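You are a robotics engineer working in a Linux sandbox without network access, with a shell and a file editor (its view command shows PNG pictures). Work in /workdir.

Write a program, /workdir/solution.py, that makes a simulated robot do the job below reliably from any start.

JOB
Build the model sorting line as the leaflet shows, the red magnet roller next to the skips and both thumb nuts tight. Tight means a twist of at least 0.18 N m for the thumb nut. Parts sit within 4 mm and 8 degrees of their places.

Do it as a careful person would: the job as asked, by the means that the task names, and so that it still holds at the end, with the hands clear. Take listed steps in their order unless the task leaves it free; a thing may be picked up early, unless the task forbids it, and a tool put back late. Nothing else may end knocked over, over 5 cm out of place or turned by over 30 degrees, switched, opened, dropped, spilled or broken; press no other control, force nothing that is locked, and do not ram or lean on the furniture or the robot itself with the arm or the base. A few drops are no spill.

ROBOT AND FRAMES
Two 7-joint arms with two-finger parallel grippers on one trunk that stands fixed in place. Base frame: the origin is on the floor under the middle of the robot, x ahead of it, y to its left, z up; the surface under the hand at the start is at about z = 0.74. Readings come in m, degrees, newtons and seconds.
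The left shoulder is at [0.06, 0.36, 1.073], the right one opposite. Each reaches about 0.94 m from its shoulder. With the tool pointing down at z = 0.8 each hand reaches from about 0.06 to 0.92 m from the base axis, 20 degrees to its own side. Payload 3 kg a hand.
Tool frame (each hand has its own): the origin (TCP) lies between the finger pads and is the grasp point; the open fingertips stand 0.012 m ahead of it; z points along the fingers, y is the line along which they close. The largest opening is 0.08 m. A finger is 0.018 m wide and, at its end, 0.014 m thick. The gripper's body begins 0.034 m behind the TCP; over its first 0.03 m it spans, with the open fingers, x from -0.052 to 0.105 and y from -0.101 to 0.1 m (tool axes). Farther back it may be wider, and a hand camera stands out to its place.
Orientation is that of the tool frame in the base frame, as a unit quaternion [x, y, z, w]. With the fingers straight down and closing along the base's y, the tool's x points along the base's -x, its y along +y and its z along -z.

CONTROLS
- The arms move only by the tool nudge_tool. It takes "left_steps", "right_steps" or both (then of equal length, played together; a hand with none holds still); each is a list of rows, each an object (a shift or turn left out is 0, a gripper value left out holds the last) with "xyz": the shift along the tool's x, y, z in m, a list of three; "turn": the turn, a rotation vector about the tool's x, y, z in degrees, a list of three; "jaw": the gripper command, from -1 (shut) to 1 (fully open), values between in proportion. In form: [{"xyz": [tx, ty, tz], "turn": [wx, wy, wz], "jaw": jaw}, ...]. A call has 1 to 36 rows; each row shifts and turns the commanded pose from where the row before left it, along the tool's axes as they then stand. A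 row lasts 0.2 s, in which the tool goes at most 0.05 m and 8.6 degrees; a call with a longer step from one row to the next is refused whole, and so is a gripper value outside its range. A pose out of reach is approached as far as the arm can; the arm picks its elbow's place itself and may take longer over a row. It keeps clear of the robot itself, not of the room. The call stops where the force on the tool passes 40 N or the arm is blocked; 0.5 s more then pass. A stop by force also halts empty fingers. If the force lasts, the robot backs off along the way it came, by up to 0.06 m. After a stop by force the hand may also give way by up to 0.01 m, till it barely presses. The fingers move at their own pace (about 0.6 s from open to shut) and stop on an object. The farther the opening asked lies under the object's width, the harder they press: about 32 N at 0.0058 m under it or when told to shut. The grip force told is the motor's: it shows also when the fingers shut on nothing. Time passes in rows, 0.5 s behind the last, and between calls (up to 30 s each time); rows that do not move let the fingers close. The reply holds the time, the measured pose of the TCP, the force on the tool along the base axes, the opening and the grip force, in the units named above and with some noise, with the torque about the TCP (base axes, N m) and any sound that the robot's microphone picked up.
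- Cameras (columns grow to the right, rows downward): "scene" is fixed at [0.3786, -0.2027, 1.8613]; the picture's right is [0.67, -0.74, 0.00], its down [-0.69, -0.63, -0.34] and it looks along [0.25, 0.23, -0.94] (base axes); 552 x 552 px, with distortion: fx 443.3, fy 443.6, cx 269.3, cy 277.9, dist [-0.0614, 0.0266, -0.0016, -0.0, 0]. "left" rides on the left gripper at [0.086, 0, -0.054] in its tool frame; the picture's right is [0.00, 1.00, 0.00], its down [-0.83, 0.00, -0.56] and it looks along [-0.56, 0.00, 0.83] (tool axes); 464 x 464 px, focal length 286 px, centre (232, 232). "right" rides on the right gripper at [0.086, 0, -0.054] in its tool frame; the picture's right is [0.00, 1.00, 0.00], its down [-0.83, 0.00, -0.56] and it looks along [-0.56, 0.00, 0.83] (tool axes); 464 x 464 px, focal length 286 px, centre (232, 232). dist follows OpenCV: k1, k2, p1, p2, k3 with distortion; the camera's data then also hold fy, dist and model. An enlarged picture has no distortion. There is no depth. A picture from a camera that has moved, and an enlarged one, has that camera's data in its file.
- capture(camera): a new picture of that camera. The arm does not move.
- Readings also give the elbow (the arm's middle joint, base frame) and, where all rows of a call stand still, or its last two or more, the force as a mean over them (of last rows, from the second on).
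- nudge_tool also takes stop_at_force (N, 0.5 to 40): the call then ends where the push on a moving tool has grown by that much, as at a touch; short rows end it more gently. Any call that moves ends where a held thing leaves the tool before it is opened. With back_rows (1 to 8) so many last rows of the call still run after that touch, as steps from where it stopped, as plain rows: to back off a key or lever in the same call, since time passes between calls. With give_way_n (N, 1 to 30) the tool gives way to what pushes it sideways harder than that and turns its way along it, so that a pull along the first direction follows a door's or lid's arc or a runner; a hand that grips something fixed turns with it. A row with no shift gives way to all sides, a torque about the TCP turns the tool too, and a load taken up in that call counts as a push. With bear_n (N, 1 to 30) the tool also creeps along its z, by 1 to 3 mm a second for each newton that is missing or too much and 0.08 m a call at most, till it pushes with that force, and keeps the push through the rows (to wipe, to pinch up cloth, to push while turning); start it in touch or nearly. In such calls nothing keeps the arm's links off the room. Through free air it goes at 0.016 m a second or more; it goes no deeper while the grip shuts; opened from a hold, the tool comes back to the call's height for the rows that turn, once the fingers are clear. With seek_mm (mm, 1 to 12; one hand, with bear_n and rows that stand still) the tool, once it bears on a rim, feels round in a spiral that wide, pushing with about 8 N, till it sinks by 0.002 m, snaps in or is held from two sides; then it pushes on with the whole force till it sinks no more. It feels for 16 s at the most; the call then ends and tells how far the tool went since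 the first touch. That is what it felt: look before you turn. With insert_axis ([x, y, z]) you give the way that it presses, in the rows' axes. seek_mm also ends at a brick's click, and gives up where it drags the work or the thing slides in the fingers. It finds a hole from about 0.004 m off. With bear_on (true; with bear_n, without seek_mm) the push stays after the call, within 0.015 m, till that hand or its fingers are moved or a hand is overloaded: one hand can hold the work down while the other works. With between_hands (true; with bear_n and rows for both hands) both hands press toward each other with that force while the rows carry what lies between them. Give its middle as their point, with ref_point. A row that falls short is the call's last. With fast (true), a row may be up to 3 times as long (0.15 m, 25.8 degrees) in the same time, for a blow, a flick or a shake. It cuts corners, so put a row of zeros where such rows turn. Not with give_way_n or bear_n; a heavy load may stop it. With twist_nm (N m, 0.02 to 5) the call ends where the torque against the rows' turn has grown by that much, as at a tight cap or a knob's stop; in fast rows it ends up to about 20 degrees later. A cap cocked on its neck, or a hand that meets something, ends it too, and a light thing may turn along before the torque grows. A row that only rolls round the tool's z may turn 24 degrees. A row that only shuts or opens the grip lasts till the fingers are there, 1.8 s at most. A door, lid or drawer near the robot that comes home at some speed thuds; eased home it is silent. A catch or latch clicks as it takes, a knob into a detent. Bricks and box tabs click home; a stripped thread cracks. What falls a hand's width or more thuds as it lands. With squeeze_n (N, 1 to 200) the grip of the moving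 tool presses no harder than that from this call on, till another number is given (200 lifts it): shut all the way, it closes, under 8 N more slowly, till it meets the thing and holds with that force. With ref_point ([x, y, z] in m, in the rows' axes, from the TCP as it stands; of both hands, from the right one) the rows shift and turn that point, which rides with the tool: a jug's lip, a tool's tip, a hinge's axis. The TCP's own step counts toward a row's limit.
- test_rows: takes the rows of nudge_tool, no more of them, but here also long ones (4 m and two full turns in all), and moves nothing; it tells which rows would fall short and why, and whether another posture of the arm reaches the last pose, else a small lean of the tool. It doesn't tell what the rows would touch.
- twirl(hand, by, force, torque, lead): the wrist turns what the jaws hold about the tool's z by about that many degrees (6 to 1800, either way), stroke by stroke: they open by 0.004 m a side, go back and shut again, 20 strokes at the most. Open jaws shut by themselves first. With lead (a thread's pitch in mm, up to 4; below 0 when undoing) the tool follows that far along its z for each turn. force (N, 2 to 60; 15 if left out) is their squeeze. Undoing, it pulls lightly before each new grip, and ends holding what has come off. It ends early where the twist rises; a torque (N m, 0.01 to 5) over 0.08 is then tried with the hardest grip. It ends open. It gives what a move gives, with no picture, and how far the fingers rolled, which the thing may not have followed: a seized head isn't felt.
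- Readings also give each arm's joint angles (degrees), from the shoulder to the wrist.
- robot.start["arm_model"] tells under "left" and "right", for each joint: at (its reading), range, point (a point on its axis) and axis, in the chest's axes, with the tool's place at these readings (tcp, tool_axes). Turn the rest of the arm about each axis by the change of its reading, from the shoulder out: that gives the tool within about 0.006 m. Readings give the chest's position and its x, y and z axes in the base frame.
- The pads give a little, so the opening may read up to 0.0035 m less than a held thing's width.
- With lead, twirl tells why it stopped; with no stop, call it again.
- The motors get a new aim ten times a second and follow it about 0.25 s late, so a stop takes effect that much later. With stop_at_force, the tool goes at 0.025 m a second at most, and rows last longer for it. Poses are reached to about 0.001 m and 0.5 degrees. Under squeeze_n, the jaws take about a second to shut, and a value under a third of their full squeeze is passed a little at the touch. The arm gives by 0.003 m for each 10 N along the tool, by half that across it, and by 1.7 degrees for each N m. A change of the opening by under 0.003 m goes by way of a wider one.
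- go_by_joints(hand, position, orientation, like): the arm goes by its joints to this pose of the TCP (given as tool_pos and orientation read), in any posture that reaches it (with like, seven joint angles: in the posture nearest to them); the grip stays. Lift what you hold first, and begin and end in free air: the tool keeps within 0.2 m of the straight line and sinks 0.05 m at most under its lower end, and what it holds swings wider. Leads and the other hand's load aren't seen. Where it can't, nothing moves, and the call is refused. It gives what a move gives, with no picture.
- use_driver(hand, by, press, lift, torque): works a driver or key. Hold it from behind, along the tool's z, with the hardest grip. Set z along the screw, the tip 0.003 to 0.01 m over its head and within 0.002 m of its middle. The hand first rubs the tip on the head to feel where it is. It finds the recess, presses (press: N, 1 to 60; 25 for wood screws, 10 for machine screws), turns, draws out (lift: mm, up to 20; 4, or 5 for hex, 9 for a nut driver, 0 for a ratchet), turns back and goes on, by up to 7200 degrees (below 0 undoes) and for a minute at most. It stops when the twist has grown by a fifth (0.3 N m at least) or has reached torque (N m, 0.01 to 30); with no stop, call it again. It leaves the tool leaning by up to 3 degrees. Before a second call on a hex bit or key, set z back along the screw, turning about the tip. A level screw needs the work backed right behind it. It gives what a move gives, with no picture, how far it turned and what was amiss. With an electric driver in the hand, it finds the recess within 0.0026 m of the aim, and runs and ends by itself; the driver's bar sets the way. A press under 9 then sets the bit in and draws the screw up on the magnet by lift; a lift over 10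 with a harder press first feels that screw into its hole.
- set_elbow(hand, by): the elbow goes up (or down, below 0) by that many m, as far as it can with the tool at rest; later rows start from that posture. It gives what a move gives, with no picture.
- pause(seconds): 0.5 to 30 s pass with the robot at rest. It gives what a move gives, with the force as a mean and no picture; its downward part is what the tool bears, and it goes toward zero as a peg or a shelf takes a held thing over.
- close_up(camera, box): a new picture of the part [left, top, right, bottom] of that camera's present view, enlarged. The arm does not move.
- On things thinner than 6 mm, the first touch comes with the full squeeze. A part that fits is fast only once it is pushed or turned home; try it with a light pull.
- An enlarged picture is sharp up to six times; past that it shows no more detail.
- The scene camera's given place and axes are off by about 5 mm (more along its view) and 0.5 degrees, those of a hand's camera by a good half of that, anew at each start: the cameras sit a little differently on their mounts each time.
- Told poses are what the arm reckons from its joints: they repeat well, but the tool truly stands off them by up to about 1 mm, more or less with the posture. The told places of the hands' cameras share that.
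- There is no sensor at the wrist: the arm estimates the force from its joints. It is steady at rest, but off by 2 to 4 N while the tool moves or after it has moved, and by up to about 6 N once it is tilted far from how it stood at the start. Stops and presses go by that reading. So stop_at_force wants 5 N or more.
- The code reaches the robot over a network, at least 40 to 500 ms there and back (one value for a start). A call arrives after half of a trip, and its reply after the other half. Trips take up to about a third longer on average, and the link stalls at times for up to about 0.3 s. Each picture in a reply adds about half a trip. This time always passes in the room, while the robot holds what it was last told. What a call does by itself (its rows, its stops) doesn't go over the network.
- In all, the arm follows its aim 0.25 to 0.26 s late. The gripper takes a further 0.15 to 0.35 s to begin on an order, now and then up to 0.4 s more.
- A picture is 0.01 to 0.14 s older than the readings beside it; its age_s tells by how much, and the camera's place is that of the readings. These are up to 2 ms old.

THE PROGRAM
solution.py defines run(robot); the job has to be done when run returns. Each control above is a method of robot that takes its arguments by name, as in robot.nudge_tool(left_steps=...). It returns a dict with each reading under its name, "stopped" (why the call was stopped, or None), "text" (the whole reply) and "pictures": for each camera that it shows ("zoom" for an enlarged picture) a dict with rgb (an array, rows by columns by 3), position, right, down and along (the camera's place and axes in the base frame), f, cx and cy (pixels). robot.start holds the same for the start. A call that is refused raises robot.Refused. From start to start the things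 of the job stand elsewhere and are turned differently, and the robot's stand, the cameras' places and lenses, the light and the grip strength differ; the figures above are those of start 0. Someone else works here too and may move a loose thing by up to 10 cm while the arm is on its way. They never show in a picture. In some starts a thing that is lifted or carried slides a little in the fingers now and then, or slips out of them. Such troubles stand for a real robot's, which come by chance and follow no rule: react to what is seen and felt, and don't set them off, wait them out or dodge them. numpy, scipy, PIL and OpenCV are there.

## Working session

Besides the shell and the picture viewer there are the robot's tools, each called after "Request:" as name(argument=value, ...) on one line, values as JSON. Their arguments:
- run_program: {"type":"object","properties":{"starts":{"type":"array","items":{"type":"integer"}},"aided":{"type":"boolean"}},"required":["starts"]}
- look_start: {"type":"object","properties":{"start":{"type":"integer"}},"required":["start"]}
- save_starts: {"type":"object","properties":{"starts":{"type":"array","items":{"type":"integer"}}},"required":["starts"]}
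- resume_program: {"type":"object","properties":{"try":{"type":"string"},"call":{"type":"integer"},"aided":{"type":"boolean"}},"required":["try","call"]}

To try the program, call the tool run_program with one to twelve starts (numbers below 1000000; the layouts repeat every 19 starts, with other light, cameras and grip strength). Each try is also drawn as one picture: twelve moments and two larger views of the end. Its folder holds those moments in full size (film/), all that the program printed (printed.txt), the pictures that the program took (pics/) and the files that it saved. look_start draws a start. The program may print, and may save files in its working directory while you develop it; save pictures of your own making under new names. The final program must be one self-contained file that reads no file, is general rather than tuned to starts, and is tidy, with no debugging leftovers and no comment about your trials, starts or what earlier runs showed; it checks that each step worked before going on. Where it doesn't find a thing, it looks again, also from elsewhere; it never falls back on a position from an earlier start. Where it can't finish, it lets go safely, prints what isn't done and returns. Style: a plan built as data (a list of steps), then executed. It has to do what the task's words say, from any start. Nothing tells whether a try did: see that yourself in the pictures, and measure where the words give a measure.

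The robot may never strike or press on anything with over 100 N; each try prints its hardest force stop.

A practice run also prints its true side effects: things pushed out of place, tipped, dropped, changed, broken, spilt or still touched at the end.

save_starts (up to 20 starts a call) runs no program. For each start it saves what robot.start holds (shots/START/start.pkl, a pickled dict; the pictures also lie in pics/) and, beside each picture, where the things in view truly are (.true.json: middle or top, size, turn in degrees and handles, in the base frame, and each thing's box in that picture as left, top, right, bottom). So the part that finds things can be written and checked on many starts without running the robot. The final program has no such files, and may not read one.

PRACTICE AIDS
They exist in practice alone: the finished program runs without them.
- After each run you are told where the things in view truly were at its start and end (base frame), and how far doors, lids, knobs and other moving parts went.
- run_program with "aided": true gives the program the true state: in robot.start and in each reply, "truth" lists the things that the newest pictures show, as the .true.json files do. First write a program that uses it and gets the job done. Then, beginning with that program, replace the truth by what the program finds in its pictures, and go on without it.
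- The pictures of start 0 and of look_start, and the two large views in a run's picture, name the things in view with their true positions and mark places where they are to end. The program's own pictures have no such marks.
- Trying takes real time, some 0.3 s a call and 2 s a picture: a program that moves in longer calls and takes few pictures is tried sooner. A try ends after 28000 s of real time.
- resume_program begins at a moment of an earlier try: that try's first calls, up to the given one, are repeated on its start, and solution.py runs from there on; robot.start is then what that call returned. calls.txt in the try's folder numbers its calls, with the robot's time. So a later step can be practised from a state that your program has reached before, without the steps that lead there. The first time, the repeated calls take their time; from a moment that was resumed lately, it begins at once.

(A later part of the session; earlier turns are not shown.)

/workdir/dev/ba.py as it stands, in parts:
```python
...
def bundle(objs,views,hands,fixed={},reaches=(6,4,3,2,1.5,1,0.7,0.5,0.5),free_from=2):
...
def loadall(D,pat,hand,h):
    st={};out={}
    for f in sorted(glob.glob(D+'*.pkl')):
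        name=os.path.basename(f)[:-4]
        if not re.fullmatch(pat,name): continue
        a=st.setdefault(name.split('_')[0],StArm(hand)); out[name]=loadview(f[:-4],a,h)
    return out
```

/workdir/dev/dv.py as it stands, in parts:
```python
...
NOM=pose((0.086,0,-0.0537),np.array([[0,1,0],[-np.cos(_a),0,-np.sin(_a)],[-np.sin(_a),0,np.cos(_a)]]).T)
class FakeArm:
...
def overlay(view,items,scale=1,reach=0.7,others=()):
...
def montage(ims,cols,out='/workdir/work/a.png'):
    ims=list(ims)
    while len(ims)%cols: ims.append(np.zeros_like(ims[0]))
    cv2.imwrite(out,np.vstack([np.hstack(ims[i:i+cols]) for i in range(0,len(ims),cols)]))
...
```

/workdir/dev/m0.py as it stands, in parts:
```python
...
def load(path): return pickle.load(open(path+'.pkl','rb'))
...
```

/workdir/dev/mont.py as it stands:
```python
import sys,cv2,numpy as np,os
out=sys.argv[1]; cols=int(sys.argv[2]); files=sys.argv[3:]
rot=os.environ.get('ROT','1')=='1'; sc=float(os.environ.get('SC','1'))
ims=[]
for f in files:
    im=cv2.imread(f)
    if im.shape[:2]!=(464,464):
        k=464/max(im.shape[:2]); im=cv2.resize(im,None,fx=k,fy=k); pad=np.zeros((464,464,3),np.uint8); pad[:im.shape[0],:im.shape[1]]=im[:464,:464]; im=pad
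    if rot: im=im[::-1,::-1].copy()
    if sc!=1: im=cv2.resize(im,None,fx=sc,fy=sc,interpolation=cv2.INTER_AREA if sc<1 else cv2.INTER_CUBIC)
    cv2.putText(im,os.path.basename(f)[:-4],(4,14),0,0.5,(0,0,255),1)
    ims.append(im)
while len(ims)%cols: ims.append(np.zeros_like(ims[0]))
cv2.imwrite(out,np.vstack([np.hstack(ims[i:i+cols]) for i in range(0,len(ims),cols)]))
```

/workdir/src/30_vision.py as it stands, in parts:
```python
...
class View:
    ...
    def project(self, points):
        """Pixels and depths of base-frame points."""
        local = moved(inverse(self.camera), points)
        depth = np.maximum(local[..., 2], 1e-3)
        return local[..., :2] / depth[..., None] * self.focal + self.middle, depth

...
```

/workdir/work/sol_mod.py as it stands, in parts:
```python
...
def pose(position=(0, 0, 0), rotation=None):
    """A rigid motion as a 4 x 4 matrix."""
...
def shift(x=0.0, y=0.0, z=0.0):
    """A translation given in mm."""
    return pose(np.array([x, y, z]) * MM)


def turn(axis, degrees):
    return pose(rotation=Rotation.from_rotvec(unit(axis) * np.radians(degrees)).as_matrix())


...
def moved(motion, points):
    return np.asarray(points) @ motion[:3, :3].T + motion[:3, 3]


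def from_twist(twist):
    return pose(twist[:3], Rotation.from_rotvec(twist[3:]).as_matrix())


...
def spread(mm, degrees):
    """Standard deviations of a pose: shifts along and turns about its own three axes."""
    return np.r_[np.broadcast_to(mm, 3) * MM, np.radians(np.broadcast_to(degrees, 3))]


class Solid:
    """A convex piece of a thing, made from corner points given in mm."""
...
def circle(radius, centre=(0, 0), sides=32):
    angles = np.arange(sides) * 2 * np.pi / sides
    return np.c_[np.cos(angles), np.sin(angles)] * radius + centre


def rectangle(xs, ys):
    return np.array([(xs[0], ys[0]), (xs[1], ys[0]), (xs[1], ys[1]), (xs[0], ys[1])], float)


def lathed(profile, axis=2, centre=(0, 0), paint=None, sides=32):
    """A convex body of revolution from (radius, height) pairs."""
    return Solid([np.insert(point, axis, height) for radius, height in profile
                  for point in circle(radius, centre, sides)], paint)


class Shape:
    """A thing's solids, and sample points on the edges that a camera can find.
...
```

View /workdir/start0/pics/000_scene.png

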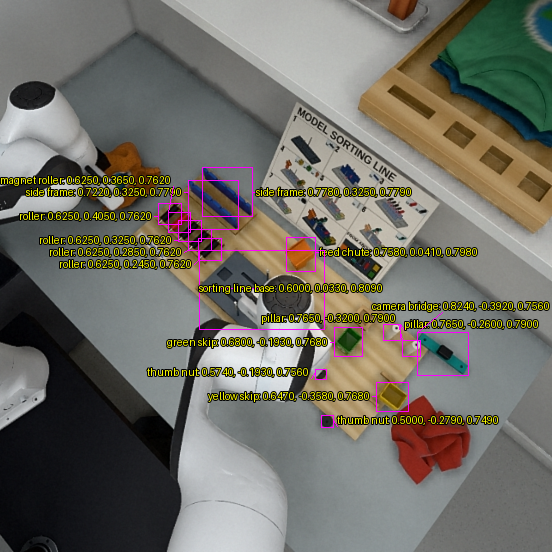

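```bash
cd /workdir; cat dev/x1.py; ls runs/004_start1 runs/005_start1 runs/006_start5 | grep -v pkl | tr '\n' ' '; cat shots/0/pics/000_scene.true.json | python3 -c "
import json,sys
d=json.load(sys.stdin)
for t in (d if isinstance(d,list) else d.get('things',d)): print(t)"; cat dev/ba2.py dev/ba3.py
```

```text
def run(robot):
    x = X(robot)
    L = {}
    for a in robot.start['truth']: L.setdefault(a['name'], []).append(a)
    pickle.dump(L, open('truth.pkl','wb'))
    c = lambda n,i=0: np.array(L[n][i]['centre'])
    def station(h, name, P, d, pitch, yaw, zooms):
        p,R = view_pose(P, d, pitch, yaw)
        t = robot.test_rows(**{h+'_steps': x.rows(*x.pose(h), p, R)})['text']
        if 'every row' not in t: print(name, t); return
        x.move(h, p, R)
        r = x.call('pause', seconds=0.6); pic = robot.capture(camera=h)['pictures'][h]; x.save(name, pic, r)
        for n,(Q,sz) in zooms.items():
            if np.all(abs(project(pic,Q)-232)<215):
                z = zoom_at(x, h, pic, Q, sz, name+'_'+n); x.save(name+'_'+n, z, r)
    m = c('magnet roller'); B = m-[0.025,0.332,0]
    if L['camera bridge'][0]['tilt'] > 45:
        Z = dict(bridge=(c('camera bridge'),0.16), bridgemid=(c('camera bridge'),0.06), chute=(c('feed chute'),0.13))
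        for k,(d,pitch,yaw) in enumerate([(0.25,30,0),(0.25,0,-90),(0.25,0,70),(0.25,-5,0),(0.25,-10,-130)]):
            station('right', f'r{k}', c('camera bridge'), d, pitch, yaw, Z)
        x.move('right', [0.5,-0.2,1.0], DOWN)
        for k,(d,pitch,yaw) in enumerate([(0.27,-20,25),(0.27,-20,-30),(0.27,0,-70),(0.27,0,80)]):
            station('right', f'c{k}', c('feed chute')+[0,0,0.02], d, pitch, yaw, dict(chute=(c('feed chute'),0.13)))
        x.move('right', [0.5,-0.2,1.0], DOWN)
        station('right', 'up', [0.7,-0.2,1.12], 0.4, -65, 0, {})
        return
    Z = dict(chute=(c('feed chute'),0.13), green=(c('green skip'),0.085), yellow=(c('yellow skip'),0.085), nut0=(c('thumb nut',0),0.05), nut1=(c('thumb nut',1),0.05), pillar=((c('pillar',0)+c('pillar',1))/2,0.12), bridge=(c('camera bridge'),0.16), board=(B+[0.16,-0.22,0],0.08))
    for k,(d,pitch,yaw) in enumerate([(0.3,15,0),(0.3,-15,0),(0.3,-15,50),(0.3,-15,100),(0.3,-10,-50),(0.3,0,-100)]):
        station('right', f'r{k}', B+[0.07,-0.29,0.02], d, pitch, yaw, Z)
    x.move('right', [0.45,-0.4,1.0], DOWN)
    Z = dict(rollers=(m,0.13), frames1=(B+[0.15,0.245,0.017],0.13), frames2=(B+[0.15,0.335,0.017],0.13), rollers2=(m-[0,0.08,0],0.13))
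    for k,(d,pitch,yaw) in enumerate([(0.28,15,0),(0.28,-20,0),(0.28,-10,-60),(0.28,-10,60),(0.28,0,-100)]):
        station('left', f'l{k}', B+[0.08,0.29,0.01], d, pitch, yaw, Z)
    for k,(d,pitch,yaw) in enumerate([(0.28,0,-60),(0.28,-25,0),(0.28,10,0)]):
        station('left', f'lb{k}', B+[0,0,0.05], d, pitch, yaw, {'a':(B+[0,0.1,0],0.16),'b':(B+[0,-0.1,0],0.16),'s0':(B+[-0.056,0.023,0.098],0.04),'s1':(B+[0.056,0.023,0.098],0.04)})
    for k,(jaw) in enumerate([1,0,-0.5]):
        x.call('nudge_tool', left_steps=[{'jaw':jaw},{},{},{}])
        r = x.call('pause', seconds=0.6); pic = robot.capture(camera='left')['pictures']['left']; x.save(f'f{k}', pic, r)
        p,R = x.pose('left')
        for s in (-1,1):
            z = zoom_at(x,'left',pic,p+R@[0,s*(r['left_opening']/2+0.007),0.002],0.04,'tmp'); x.save(f'f{k}_{s}', z, r)
runs/004_start1: base_obl.png base_obl0.png base_obl1.png base_obl2.png base_top.png base_top0.png base_top1.png base_top2.png bridge_obl.png bridge_side.png bridge_side2.png bridge_top.png calls.txt chute_obl.png chute_side.png chute_side2.png chute_top.png film film.png frames1_obl.png frames1_side.png frames1_top.png frames2_obl.png frames2_side.png frames2_top.png green_obl.png green_side.png green_side2.png green_top.png l_obl.png l_side.png l_top.png leaf_00.png leaf_01.png leaf_02.png leaf_10.png leaf_11.png leaf_12.png leaf_20.png leaf_21.png leaf_22.png nut_obl.png nut_side.png nut_side2.png nut_top.png pics pillar_obl.png pillar_side.png pillar_side2.png pillar_top.png printed.txt r_obl.png r_side.png r_side2.png r_top.png rollers_obl.png rollers_side.png rollers_top.png solution.py stud.png yellow_obl.png yellow_side.png yellow_side2.png yellow_top.png  runs/005_start1: b0.png b0_0.png b0_1.png b0_2.png b1.png b1_0.png b1_1.png b1_2.png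 b2.png b2_0.png b2_1.png b2_2.png b3.png b3_0.png b3_1.png b3_2.png b4.png b4_0.png b4_1.png b4_2.png calls.txt film film.png g-90_-0.5.png g-90_1.png g0_1.png g90_-0.5.png gz-90_-0.5.png gz-90_1.png gz0_1.png gz90_-0.5.png gzz-90_-0.5.png gzz-90_1.png gzz0_1.png gzz90_-0.5.png pics printed.txt solution.py  runs/006_start5: calls.txt f0.png f0_-1.png f0_1.png f1.png f1_-1.png f1_1.png f2.png f2_-1.png f2_1.png film film.png l0.png l0_frames1.png l0_frames2.png l0_rollers.png l0_rollers2.png l1.png l1_frames1.png l1_frames2.png l1_rollers.png l1_rollers2.png l2.png l2_frames1.png l2_frames2.png l2_rollers.png l2_rollers2.png l3.png l3_frames1.png l3_frames2.png l3_rollers.png l3_rollers2.png l4.png l4_frames1.png l4_frames2.png l4_rollers.png l4_rollers2.png lb0.png lb0_a.png lb0_b.png lb0_s0.png lb0_s1.png lb1.png lb1_a.png lb1_b.png lb1_s0.png lb1_s1.png lb2.png lb2_a.png lb2_b.png lb2_s0.png lb2_s1.png pics printed.txt r0.png r0_board.png r0_bridge.png r0_chute.png r0_green.png r0_nut0.png r0_nut1.png r0_pillar.png r0_yellow.png r1.png r1_board.png r1_bridge.png r1_chute.png r1_green.png r1_nut0.png r1_nut1.png r1_pillar.png r1_yellow.png r2.png r2_board.png r2_bridge.png r2_chute.png r2_green.png r2_nut0.png r2_nut1.png r2_pillar.png r2_yellow.png r3.png r3_board.png r3_bridge.png r3_chute.png r3_green.png r3_nut0.png r3_nut1.png r3_pillar.png r3_yellow.png r4.png r4_board.png r4_bridge.png r4_chute.png r4_green.png r4_nut0.png r4_nut1.png r4_pillar.png r4_yellow.png r5.png r5_board.png r5_bridge.png r5_chute.png r5_green.png r5_nut0.png r5_nut1.png r5_pillar.png r5_yellow.png solution.py tmp.png {'name': 'side frame', 'centre': [0.722, 0.325, 0.779], 'size': [0.18, 0.008, 0.056], 'yaw': -90.0, 'tilt': 0, 'foot_top_z': [0.751, 0.807], 'box': [188, 180, 238, 229]}
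{'name': 'pillar', 'centre': [0.765, -0.26, 0.79], 'size': [0.02, 0.02, 0.085], 'yaw': -90.0, 'tilt': 0, 'foot_top_z': [0.748, 0.833], 'box': [383, 324, 400, 340]}
{'name': 'green skip', 'centre': [0.68, -0.193, 0.768], 'size': [0.044, 0.054, 0.04], 'yaw': 91.0, 'tilt': 0, 'foot_top_z': [0.748, 0.788], 'box': [334, 327, 362, 356]}
{'name': 'side frame', 'centre': [0.778, 0.325, 0.779], 'size': [0.18, 0.008, 0.056], 'yaw': -90.0, 'tilt': 0, 'foot_top_z': [0.751, 0.807], 'box': [202, 167, 252, 216]}
{'name': 'pillar', 'centre': [0.765, -0.32, 0.79], 'size': [0.02, 0.02, 0.085], 'yaw': -90.0, 'tilt': 0, 'foot_top_z': [0.748, 0.833], 'box': [402, 340, 420, 356]}
{'name': 'yellow skip', 'centre': [0.647, -0.358, 0.768], 'size': [0.044, 0.054, 0.04], 'yaw': -176.0, 'tilt': 0, 'foot_top_z': [0.748, 0.788], 'box': [376, 382, 408, 411]}
{'name': 'roller', 'centre': [0.625, 0.405, 0.762], 'size': [0.02, 0.02, 0.082], 'yaw': -90.0, 'tilt': 90, 'foot_top_z': [0.75, 0.774], 'box': [158, 203, 181, 224]}
{'name': 'roller', 'centre': [0.625, 0.325, 0.762], 'size': [0.02, 0.02, 0.082], 'yaw': -90.0, 'tilt': 90, 'foot_top_z': [0.75, 0.774], 'box': [178, 220, 201, 241]}
{'name': 'roller', 'centre': [0.625, 0.285, 0.762], 'size': [0.02, 0.02, 0.082], 'yaw': -90.0, 'tilt': 90, 'foot_top_z': [0.75, 0.774], 'box': [188, 229, 211, 250]}
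{'name': 'roller', 'centre': [0.625, 0.245, 0.762], 'size': [0.02, 0.02, 0.082], 'yaw': -90.0, 'tilt': 90, 'foot_top_z': [0.75, 0.774], 'box': [198, 238, 221, 260]}
{'name': 'magnet roller', 'centre': [0.625, 0.365, 0.762], 'size': [0.02, 0.02, 0.082], 'yaw': -90.0, 'tilt': 90, 'foot_top_z': [0.75, 0.774], 'box': [168, 212, 190, 232]}
{'name': 'feed chute', 'centre': [0.758, 0.041, 0.798], 'size': [0.056, 0.05, 0.1], 'yaw': 164.0, 'tilt': 0, 'foot_top_z': [0.748, 0.848], 'box': [286, 237, 315, 271]}
{'name': 'camera bridge', 'centre': [0.824, -0.392, 0.756], 'size': [0.026, 0.14, 0.031], 'yaw': 5.0, 'tilt': 4, 'foot_top_z': [0.735, 0.777], 'box': [417, 332, 468, 375]}
{'name': 'thumb nut', 'centre': [0.574, -0.193, 0.756], 'size': [0.03, 0.03, 0.016], 'yaw': 26.0, 'tilt': 0, 'foot_top_z': [0.748, 0.764], 'box': [315, 369, 326, 379]}
{'name': 'thumb nut', 'centre': [0.5, -0.279, 0.749], 'size': [0.03, 0.03, 0.016], 'yaw': 27.0, 'tilt': 10, 'foot_top_z': [0.738, 0.761], 'box': [321, 415, 333, 427]}
{'name': 'sorting line base', 'centre': [0.6, 0.033, 0.809], 'size': [0.31, 0.144, 0.123], 'yaw': -90.0, 'tilt': 0, 'foot_top_z': [0.748, 0.871], 'box': [199, 250, 324, 329]}
from ba import *
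def m_stand(): return Shape([box((-45,45),(-98,98),(0,12))])
D='/workdir/runs/006_start5/'
h=FakeArm();V=loadall(D,r'r\d_\w+',h,'right')
sel=lambda V,*k:[v for n,v in V.items() if any(n.split('_')[1].startswith(x) for x in k)]
P=lambda p,yaw:pose(p)@turn(Z,yaw)
dd=spread((5,5,0.3),(0.1,0.1,5))
objs=[dict(f=m_chute,args=(),place=P((0.847,-0.309,0.74),-171+90),doubt=dd,views=sel(V,'chute')),
 dict(f=m_skip,args=('green',),place=P((0.68,-0.235,0.748),0),doubt=dd,views=sel(V,'green')),
 dict(f=m_skip,args=('yellow',),place=P((0.68,-0.31,0.748),0),doubt=dd,views=sel(V,'yellow')),
 dict(f=m_nut,args=(),place=P((0.543,-0.225,0.748),-151),doubt=spread((5,5,.3),(.1,.1,20)),views=sel(V,'nut0')),
 dict(f=m_nut,args=(),place=P((0.541,-0.288,0.748),-35),doubt=spread((5,5,.3),(.1,.1,20)),views=sel(V,'nut1')),
 dict(f=m_pillar,args=(),place=P((0.765,-0.31,0.748),0),doubt=dd,views=sel(V,'pillar')),
 dict(f=m_pillar,args=(),place=P((0.765,-0.37,0.748),0),doubt=dd,views=sel(V,'pillar')),
 dict(f=m_bridge,args=(),place=P((0.645,-0.377,0.756),0),doubt=spread(5,2),views=sel(V,'bridge'))]
bundle(objs,list(V.values()),[h],fixed={m_chute:['front','w'],m_bridge:['lr','lh','L'],m_pillar:['h'],m_skip:['a','h']})
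items=[(o['shape'],o['place']) for o in objs]
ov=lambda n,i:overlay(V[n],[items[i]],others=items[:i]+items[i+1:])
montage([ov('r1_chute',0),ov('r3_chute',0),ov('r4_chute',0),ov('r1_green',1),ov('r2_yellow',2),ov('r1_nut0',3),ov('r3_pillar',6),ov('r3_bridge',7)],4)
h=FakeArm();V=loadall(D,r'l\d_\w+',h,'left');h.mount=NOM@shift(0.5,1.4,-2)
objs=[dict(f=m_frame,args=(),place=P((x,0.275,0.751),0),doubt=spread((3,3,0.3),(1,.3,.5)),views=sel(V,'frames')) for x in (0.722,0.778)]
objs+=[dict(f=m_roller,args=('red' if k==3 else 'black',),place=P((0.625,0.194+k*0.04,0.762),0),doubt=spread((3,3,0.5),(.1,.3,.5)),views=sel(V,'rollers')) for k in range(5)]
objs.append(dict(f=m_stand,args=(),place=P((0.75,0.275,0.748),0),doubt=spread(.3,.1),views=[]))
bundle(objs,list(V.values()),[h],fixed={m_frame:['H','L'],m_roller:['al']})
items=[(o['shape'],o['place']) for o in objs]
montage([overlay(V[n],items) for n in ['l1_frames1','l1_frames2','l0_rollers','l2_rollers']],4,'/workdir/work/b.png')
from ba import *
P=lambda p,yaw:pose(p)@turn(Z,yaw)
dd=spread((5,5,1),(0.1,0.1,5))
def m_chute(p=15,h=63,w=25,wi=22,back=25,front=31,hb=86,wb=99,wf=75,hf=64,tip=1.):
    return Shape([box((-p,p),(-p,p),(0,h+.2),'orange',1),extruded([(back,h),(back,hb),(-front,hf),(-front,h)],0,(-wi,wi),'orange')]+[extruded([(back,h),(back,wb-tip),(back-tip*1.5,wb-tip*.6),(-front,wf),(-front,h)],0,(s*wi,s*w),'orange') for s in(-1,1)])
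D='/workdir/runs/006_start12/'
h=FakeArm();V=loadall(D,r'c\d_\w+',h,'right')
h2=FakeArm();V2=loadall('/workdir/runs/006_start5/',r'r\d_(chute|green|yellow|pillar)',h2,'right')
sel=lambda V,*k:[v for n,v in V.items() if any(n.split('_')[1].startswith(x) for x in k)]
objs=[dict(f=m_chute,args=(),place=P((0.739,0.036,0.748),25+90)@shift(0,3,0),doubt=dd,views=list(V.values())),
dict(f=m_chute,args=(),place=P((0.845,-0.31,0.74),-171+90),doubt=dd,views=sel(V2,'chute')),
 dict(f=m_skip,args=('green',),place=P((0.68,-0.235,0.748),0),doubt=dd,views=sel(V2,'green')),
 dict(f=m_skip,args=('yellow',),place=P((0.68,-0.31,0.748),0),doubt=dd,views=sel(V2,'yellow')),
 dict(f=m_pillar,args=(),place=P((0.765,-0.31,0.748),0),doubt=dd,views=sel(V2,'pillar')),
 dict(f=m_pillar,args=(),place=P((0.765,-0.37,0.748),0),doubt=dd,views=sel(V2,'pillar'))]
bundle(objs,list(V.values())+list(V2.values()),[h,h2],fixed={m_chute:['w','tip'],m_pillar:['h']})
it=[(o['shape'],o['place']) for o in objs]
montage([overlay(v,it[:1]) for v in V.values()]+[overlay(V2[n],it[2:4]) for n in ['r1_green','r3_green','r2_yellow','r4_yellow']],4)
```

```bash
cd /workdir/runs; python3 ../dev/mont.py ../work/a.png 4 006_start5/l0.png 006_start5/l1.png 006_start5/l3_rollers.png 006_start5/l4_rollers2.png 006_start5/lb1.png 006_start5/lb0_a.png 006_start5/r1.png 006_start5/r3.png 006_start5/r1_nut0.png 006_start5/r3_green.png 006_start5/f1_1.png 006_start5/f2.png
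```

```text
(no output)
```

View /workdir/work/a.png

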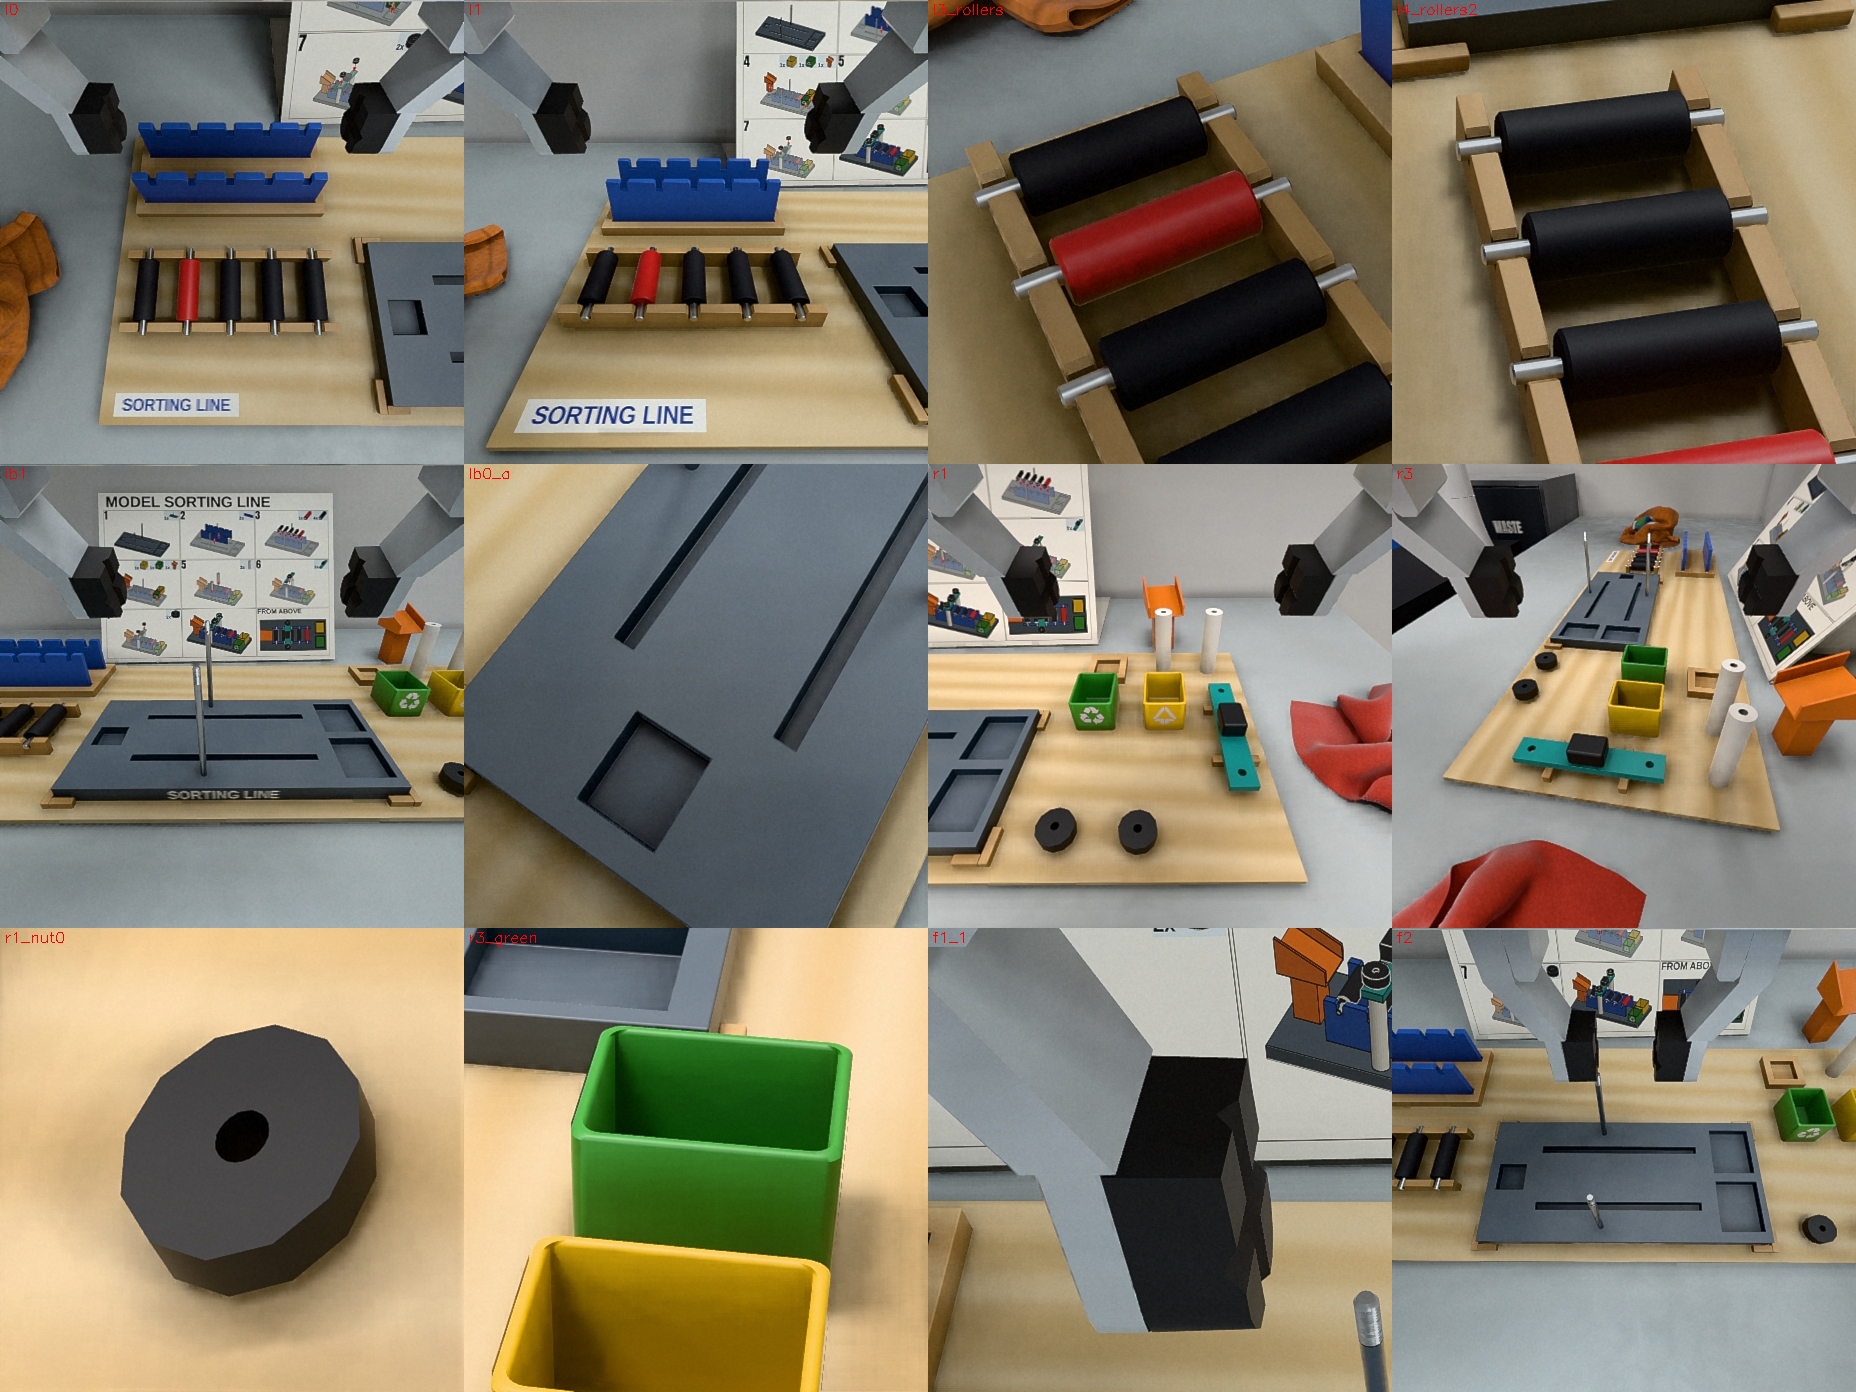

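```bash
cd /workdir/runs; python3 ../dev/mont.py ../work/a.png 4 004_start1/green_side.png 004_start1/green_side2.png 004_start1/green_top.png 004_start1/yellow_side.png 006_start5/r0_green.png 006_start5/r1_green.png 006_start5/r4_yellow.png 004_start1/nut_side.png
```

```text
(no output)
```

View /workdir/work/a.png

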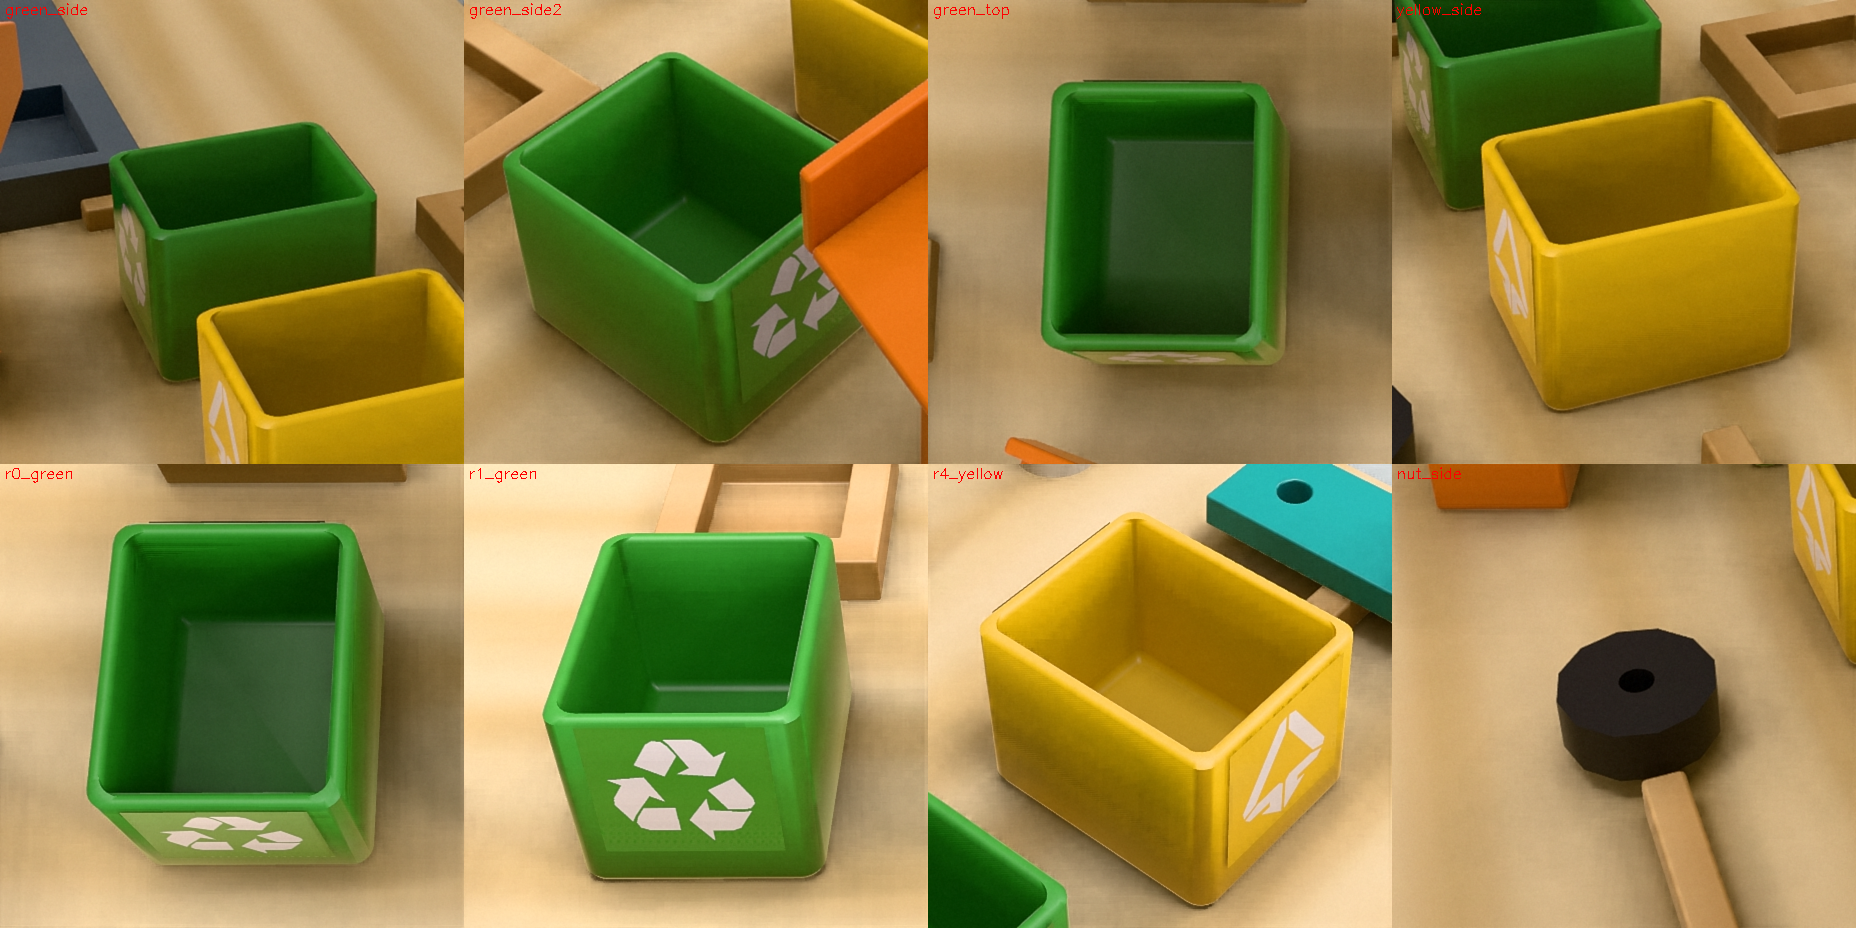

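```bash
cd /workdir/dev; cat > ba4.py <<'E'
from ba import *
P=lambda p,yaw:pose(p)@turn(Z,yaw)
dd=spread((5,5,1),(0.1,0.1,5))
def rr(a,b,r,z):
    ang=np.radians(np.arange(0,91,22.5))
    return [(sx*(a-r+r*np.cos(t)),sy*(b-r+r*np.sin(t)),z) for sx in(-1,1) for sy in(-1,1) for t in ang]
def m_skip(paint,a=27,b=22,a0=26.6,b0=21.6,h=40,r=3.5,c=.8,c0=.8,ia=24.3,ib=19.3,ih=39.5):
    return Shape([Solid(rr(a0-c0,b0-c0,r-c0,0)+rr(a0,b0,r,c0)+rr(a,b,r,h-c)+rr(a-c,b-c,r-c,h),paint)],[(rectangle((-ia,ia),(-ib,ib)),h,1)])
def m_nut(r=15,h=16,h0=3,hr=3.3):
    return Shape([lathed([(r,h0),(r,h)],paint='black',sides=12)],[(circle(hr,sides=16),h,1)])
h2=FakeArm();V2=loadall('/workdir/runs/006_start5/',r'r\d_(chute|green|yellow|pillar|nut0|nut1)',h2,'right')
sel=lambda V,*k:[v for n,v in V.items() if any(n.split('_')[1].startswith(x) for x in k)]
objs=[dict(f=m_skip,args=('green',),place=P((0.68,-0.235,0.748),0),doubt=dd,views=sel(V2,'green')),
 dict(f=m_skip,args=('yellow',),place=P((0.68,-0.31,0.748),0),doubt=dd,views=sel(V2,'yellow')),
 dict(f=m_nut,args=(),place=P((0.543,-0.225,0.748),-151),doubt=spread((5,5,1),(.1,.1,20)),views=sel(V2,'nut0')),
 dict(f=m_nut,args=(),place=P((0.541,-0.288,0.748),-35),doubt=spread((5,5,1),(.1,.1,20)),views=sel(V2,'nut1')),
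 dict(f=m_pillar,args=(),place=P((0.765,-0.31,0.748),0),doubt=dd,views=sel(V2,'pillar')),
 dict(f=m_pillar,args=(),place=P((0.765,-0.37,0.748),0),doubt=dd,views=sel(V2,'pillar'))]
bundle(objs,list(V2.values()),[h2],fixed={m_skip:['h','ih'],m_pillar:['h'],m_nut:['h']})
it=[(o['shape'],o['place']) for o in objs]
montage([overlay(V2[n],it[:4]) for n in ['r0_green','r1_green','r3_green','r5_green','r2_yellow','r4_yellow','r1_nut0','r3_nut1']],4)
E
python3 ba4.py
```

```text
mount [ 3.33  1.16 -0.8  -0.13 -0.05  0.5 ] [0.55 0.33 0.41 0.04 0.1  0.11]
noise rms [0.131 0.14  0.062 0.039 0.036 0.032]
m_skip ('green',) 0.81 [ 0.29  0.33 -0.22  0.04 -0.14 -0.17] [ 0.68  -0.235  0.748]
m_skip ('yellow',) 0.93 [ 0.06  0.24 -0.44 -0.05 -0.07 -0.16] [ 0.68  -0.31   0.748]
m_nut () 0.69 [-0.65 -0.45  0.07  0.    0.01 -0.28] [ 0.543 -0.224  0.748]
m_nut () 0.73 [-0.27  0.71  0.04  0.01 -0.   -0.54] [ 0.541 -0.287  0.748]
m_pillar () 0.97 [  0.1    0.07   0.05  -0.03  -0.01 -10.57] [ 0.765 -0.31   0.748]
m_pillar () 0.96 [-0.1   0.08  0.04 -0.    0.    4.63] [ 0.765 -0.37   0.748]
m_skip a=27.13(0.03) b=21.97(0.03) a0=26.73(0.05) b0=21.92(0.05) h=40.00 r=4.22(0.09) c=0.69(0.05) c0=1.59(0.08) ia=24.17(0.03) ib=19.27(0.02) ih=39.50
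m_nut r=14.99(0.02) h=16.00 h0=4.90(0.10) hr=3.35(0.03)
m_pillar r=10.05(0.02) h=85.00 hr=3.47(0.04)
```

View /workdir/work/a.png

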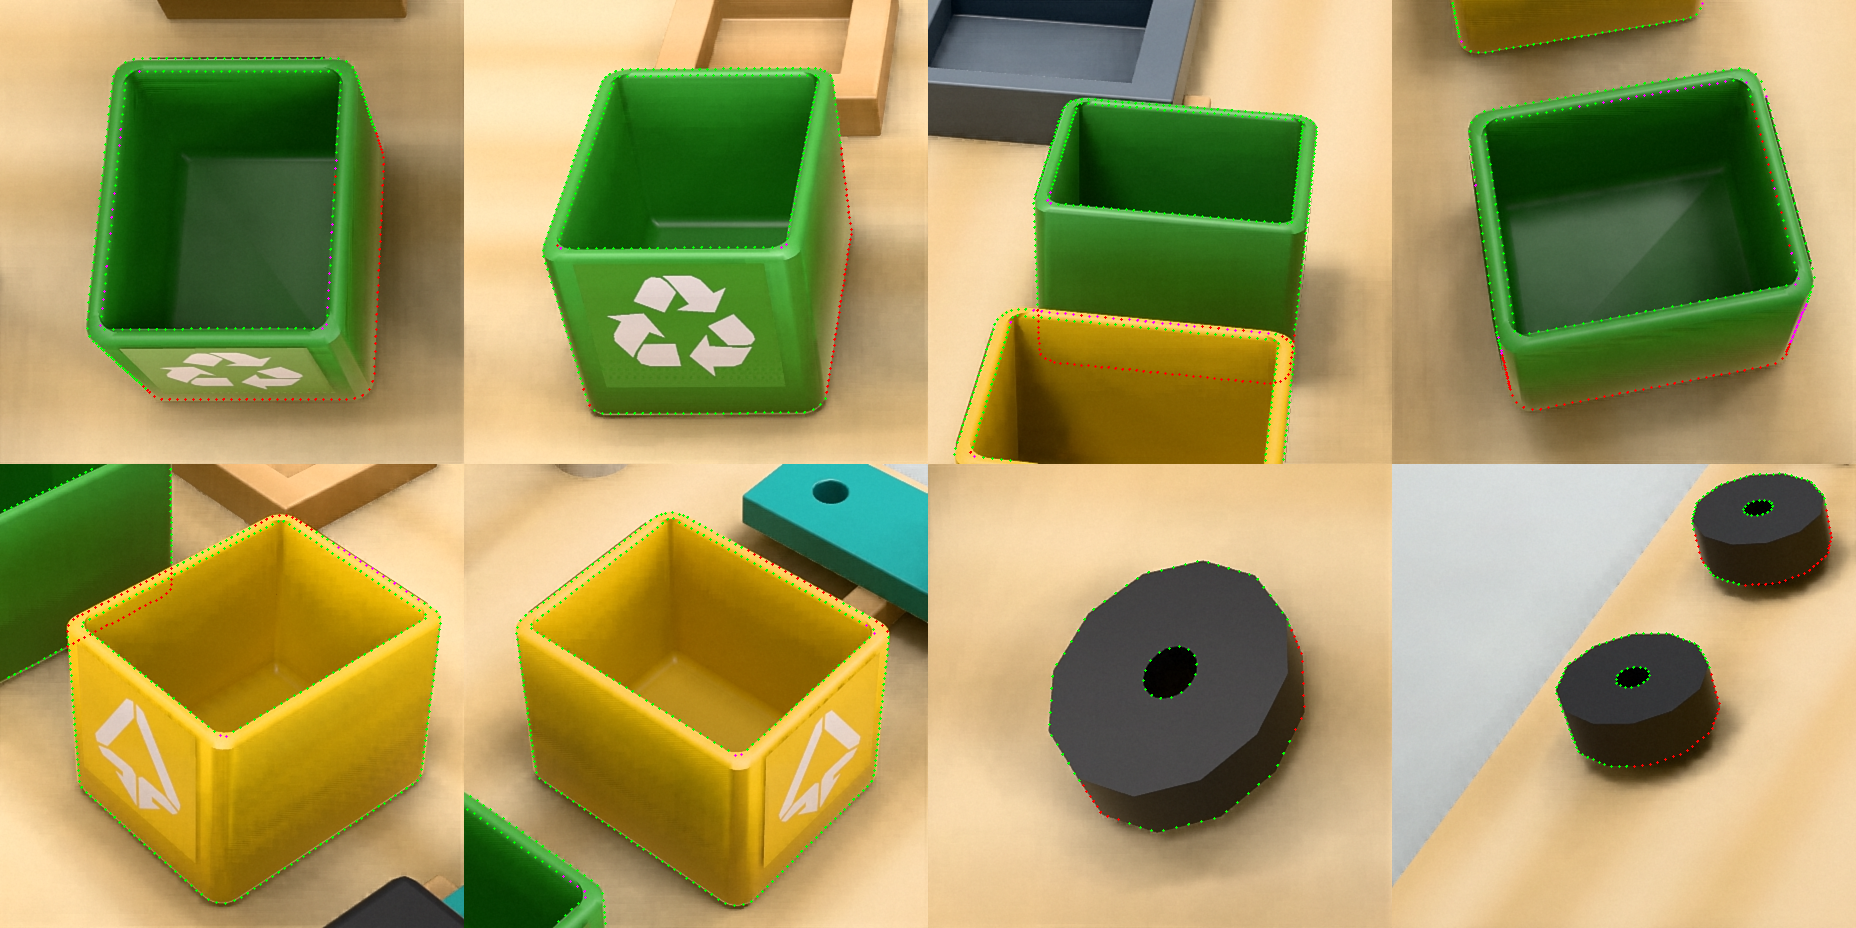

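```bash
cd /workdir/dev; cat > ortho.py <<'E'
from ba import *
def ortho(v,B,z,xr,yr,s=2.):
    xs=np.arange(xr[1],xr[0],-1/s); ys=np.arange(yr[1],yr[0],-1/s)
    g=np.stack([*np.meshgrid(xs,ys,indexing='ij'),np.full((len(xs),len(ys)),z)],-1)*MM
    px=v.project(moved(B,g))[0].astype(np.float32)
    im=cv2.remap(v.rgb[:,:,::-1].copy(),px,None,cv2.INTER_CUBIC)
    for x in range(int(np.ceil(xr[0]/20))*20,xr[1],20):
        r=int((xr[1]-x)*s); cv2.line(im,(0,r),(12,r),(0,0,255),1); cv2.putText(im,str(x),(14,r+4),0,.4,(0,0,255))
        for y in range(int(np.ceil(yr[0]/20))*20,yr[1],20): cv2.circle(im,(int((yr[1]-y)*s),r),1,(0,0,255),-1)
    for y in range(int(np.ceil(yr[0]/20))*20,yr[1],20):
        c=int((yr[1]-y)*s); cv2.putText(im,str(y),(c-12,12),0,.36,(0,0,255))
    return im
if __name__=='__main__':
    D='/workdir/runs/006_start5/'
    B=pose((0.6,-0.017,0.763))
    h=FakeArm();h.mount=NOM@shift(0.5,1.4,-2);V=loadall(D,r'l\w+',h,'left')
    h2=FakeArm();h2.mount=NOM@from_twist(np.r_[3.33e-3,1.16e-3,-.8e-3,np.radians([-.13,-.05,.5])]);V2=loadall(D,r'r\w+',h2,'right')
    montage([ortho(V['l0'],B,-3,(-120,240),(130,430)),ortho(V['l4'],B,-3,(-120,240),(130,430)),ortho(V2['r0'],B,-7,(-120,240),(-430,-130))],3)
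    h=FakeArm();h.mount=NOM@shift(0.5,1.4,-2);V=loadall(D,r'lb\w+',h,'left')
    objs=[dict(f=m_base,args=(),place=B,doubt=spread(3,1),views=list(V.values()))]
    bundle(objs,list(V.values()),[h],free_from=99)
    B=objs[0]['place'];ims=[]
    for n in ['lb0_a','lb1_a','lb0_b','lb1_b']:
        v=V[n];im=cv2.resize(v.rgb[:,:,::-1],None,fx=2,fy=2,interpolation=cv2.INTER_CUBIC)
        im=np.clip(im*1.6,0,255).astype(np.uint8)
        for d,c in ((6,(0,0,255)),(9,(0,255,0)),(12,(0,255,255))):
            for o in [rectangle((s*34-4.5,s*34+4.5),(7-90.6,7+90.6)) for s in(-1,1)]+[rectangle((s*33-28,s*33+28),(-148,-102)) for s in(-1,1)]+[rectangle((-15.5,15.5),(113.5,144.5))]:
                for u in v.project(moved(B,np.c_[o,np.full(4,-d)]*MM))[0]: cv2.circle(im,(int(u[0]*2+.5),int(u[1]*2+.5)),2,c,-1)
        ims.append(im[::-1,::-1])
    montage(ims,2,'/workdir/work/b.png')
E
python3 ortho.py; cd ..; python3 - <<'E'
import json
for n in range(19):
    d=json.load(open(f'shots/{n}/pics/000_scene.true.json')); d=d if isinstance(d,list) else d['things']
    print(n,[t['centre'][:2] for t in d if 'base' in t['name']],end='; ')
E
```

```text
mount [ 0.4   1.16 -1.58 -0.01 -0.03  0.09] [0.64 0.69 0.75 0.08 0.1  0.12]
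noise rms [0.081 0.086 0.115 0.014 0.017 0.029]
m_base () 0.97 [ 0.91 -0.82  0.81 -0.06 -0.13  0.06] [ 0.601 -0.018  0.764]
m_base L0=155.00(3.00) L1=155.00(3.00) W=72.00(3.00) H=15.00(3.00) sx=34.00(3.00) sy=7.00(3.00) sw=4.50(3.00) sl=90.50(3.00) px=33.00(3.00) pw=28.00(3.00) p0=-148.00(3.00) p1=-102.00(3.00) qw=15.50(3.00) q0=113.50(3.00) q1=144.50(3.00) ux=56.00(3.00) uy=25.00(3.00) ut=107.50(3.00) ur=3.00(3.00)
0 [[0.6, 0.033]]; 1 [[0.6, 0.083]]; 2 []; 3 []; 4 []; 5 []; 6 [[0.6, -0.067]]; 7 [[0.6, 0.033]]; 8 [[0.6, 0.033]]; 9 []; 10 [[0.6, 0.033]]; 11 [[0.7, -0.067]]; 12 []; 13 [[0.65, -0.067]]; 14 [[0.6, 0.033]]; 15 []; 16 [[0.65, 0.083]]; 17 []; 18 [[0.6, -0.067]]; 
```

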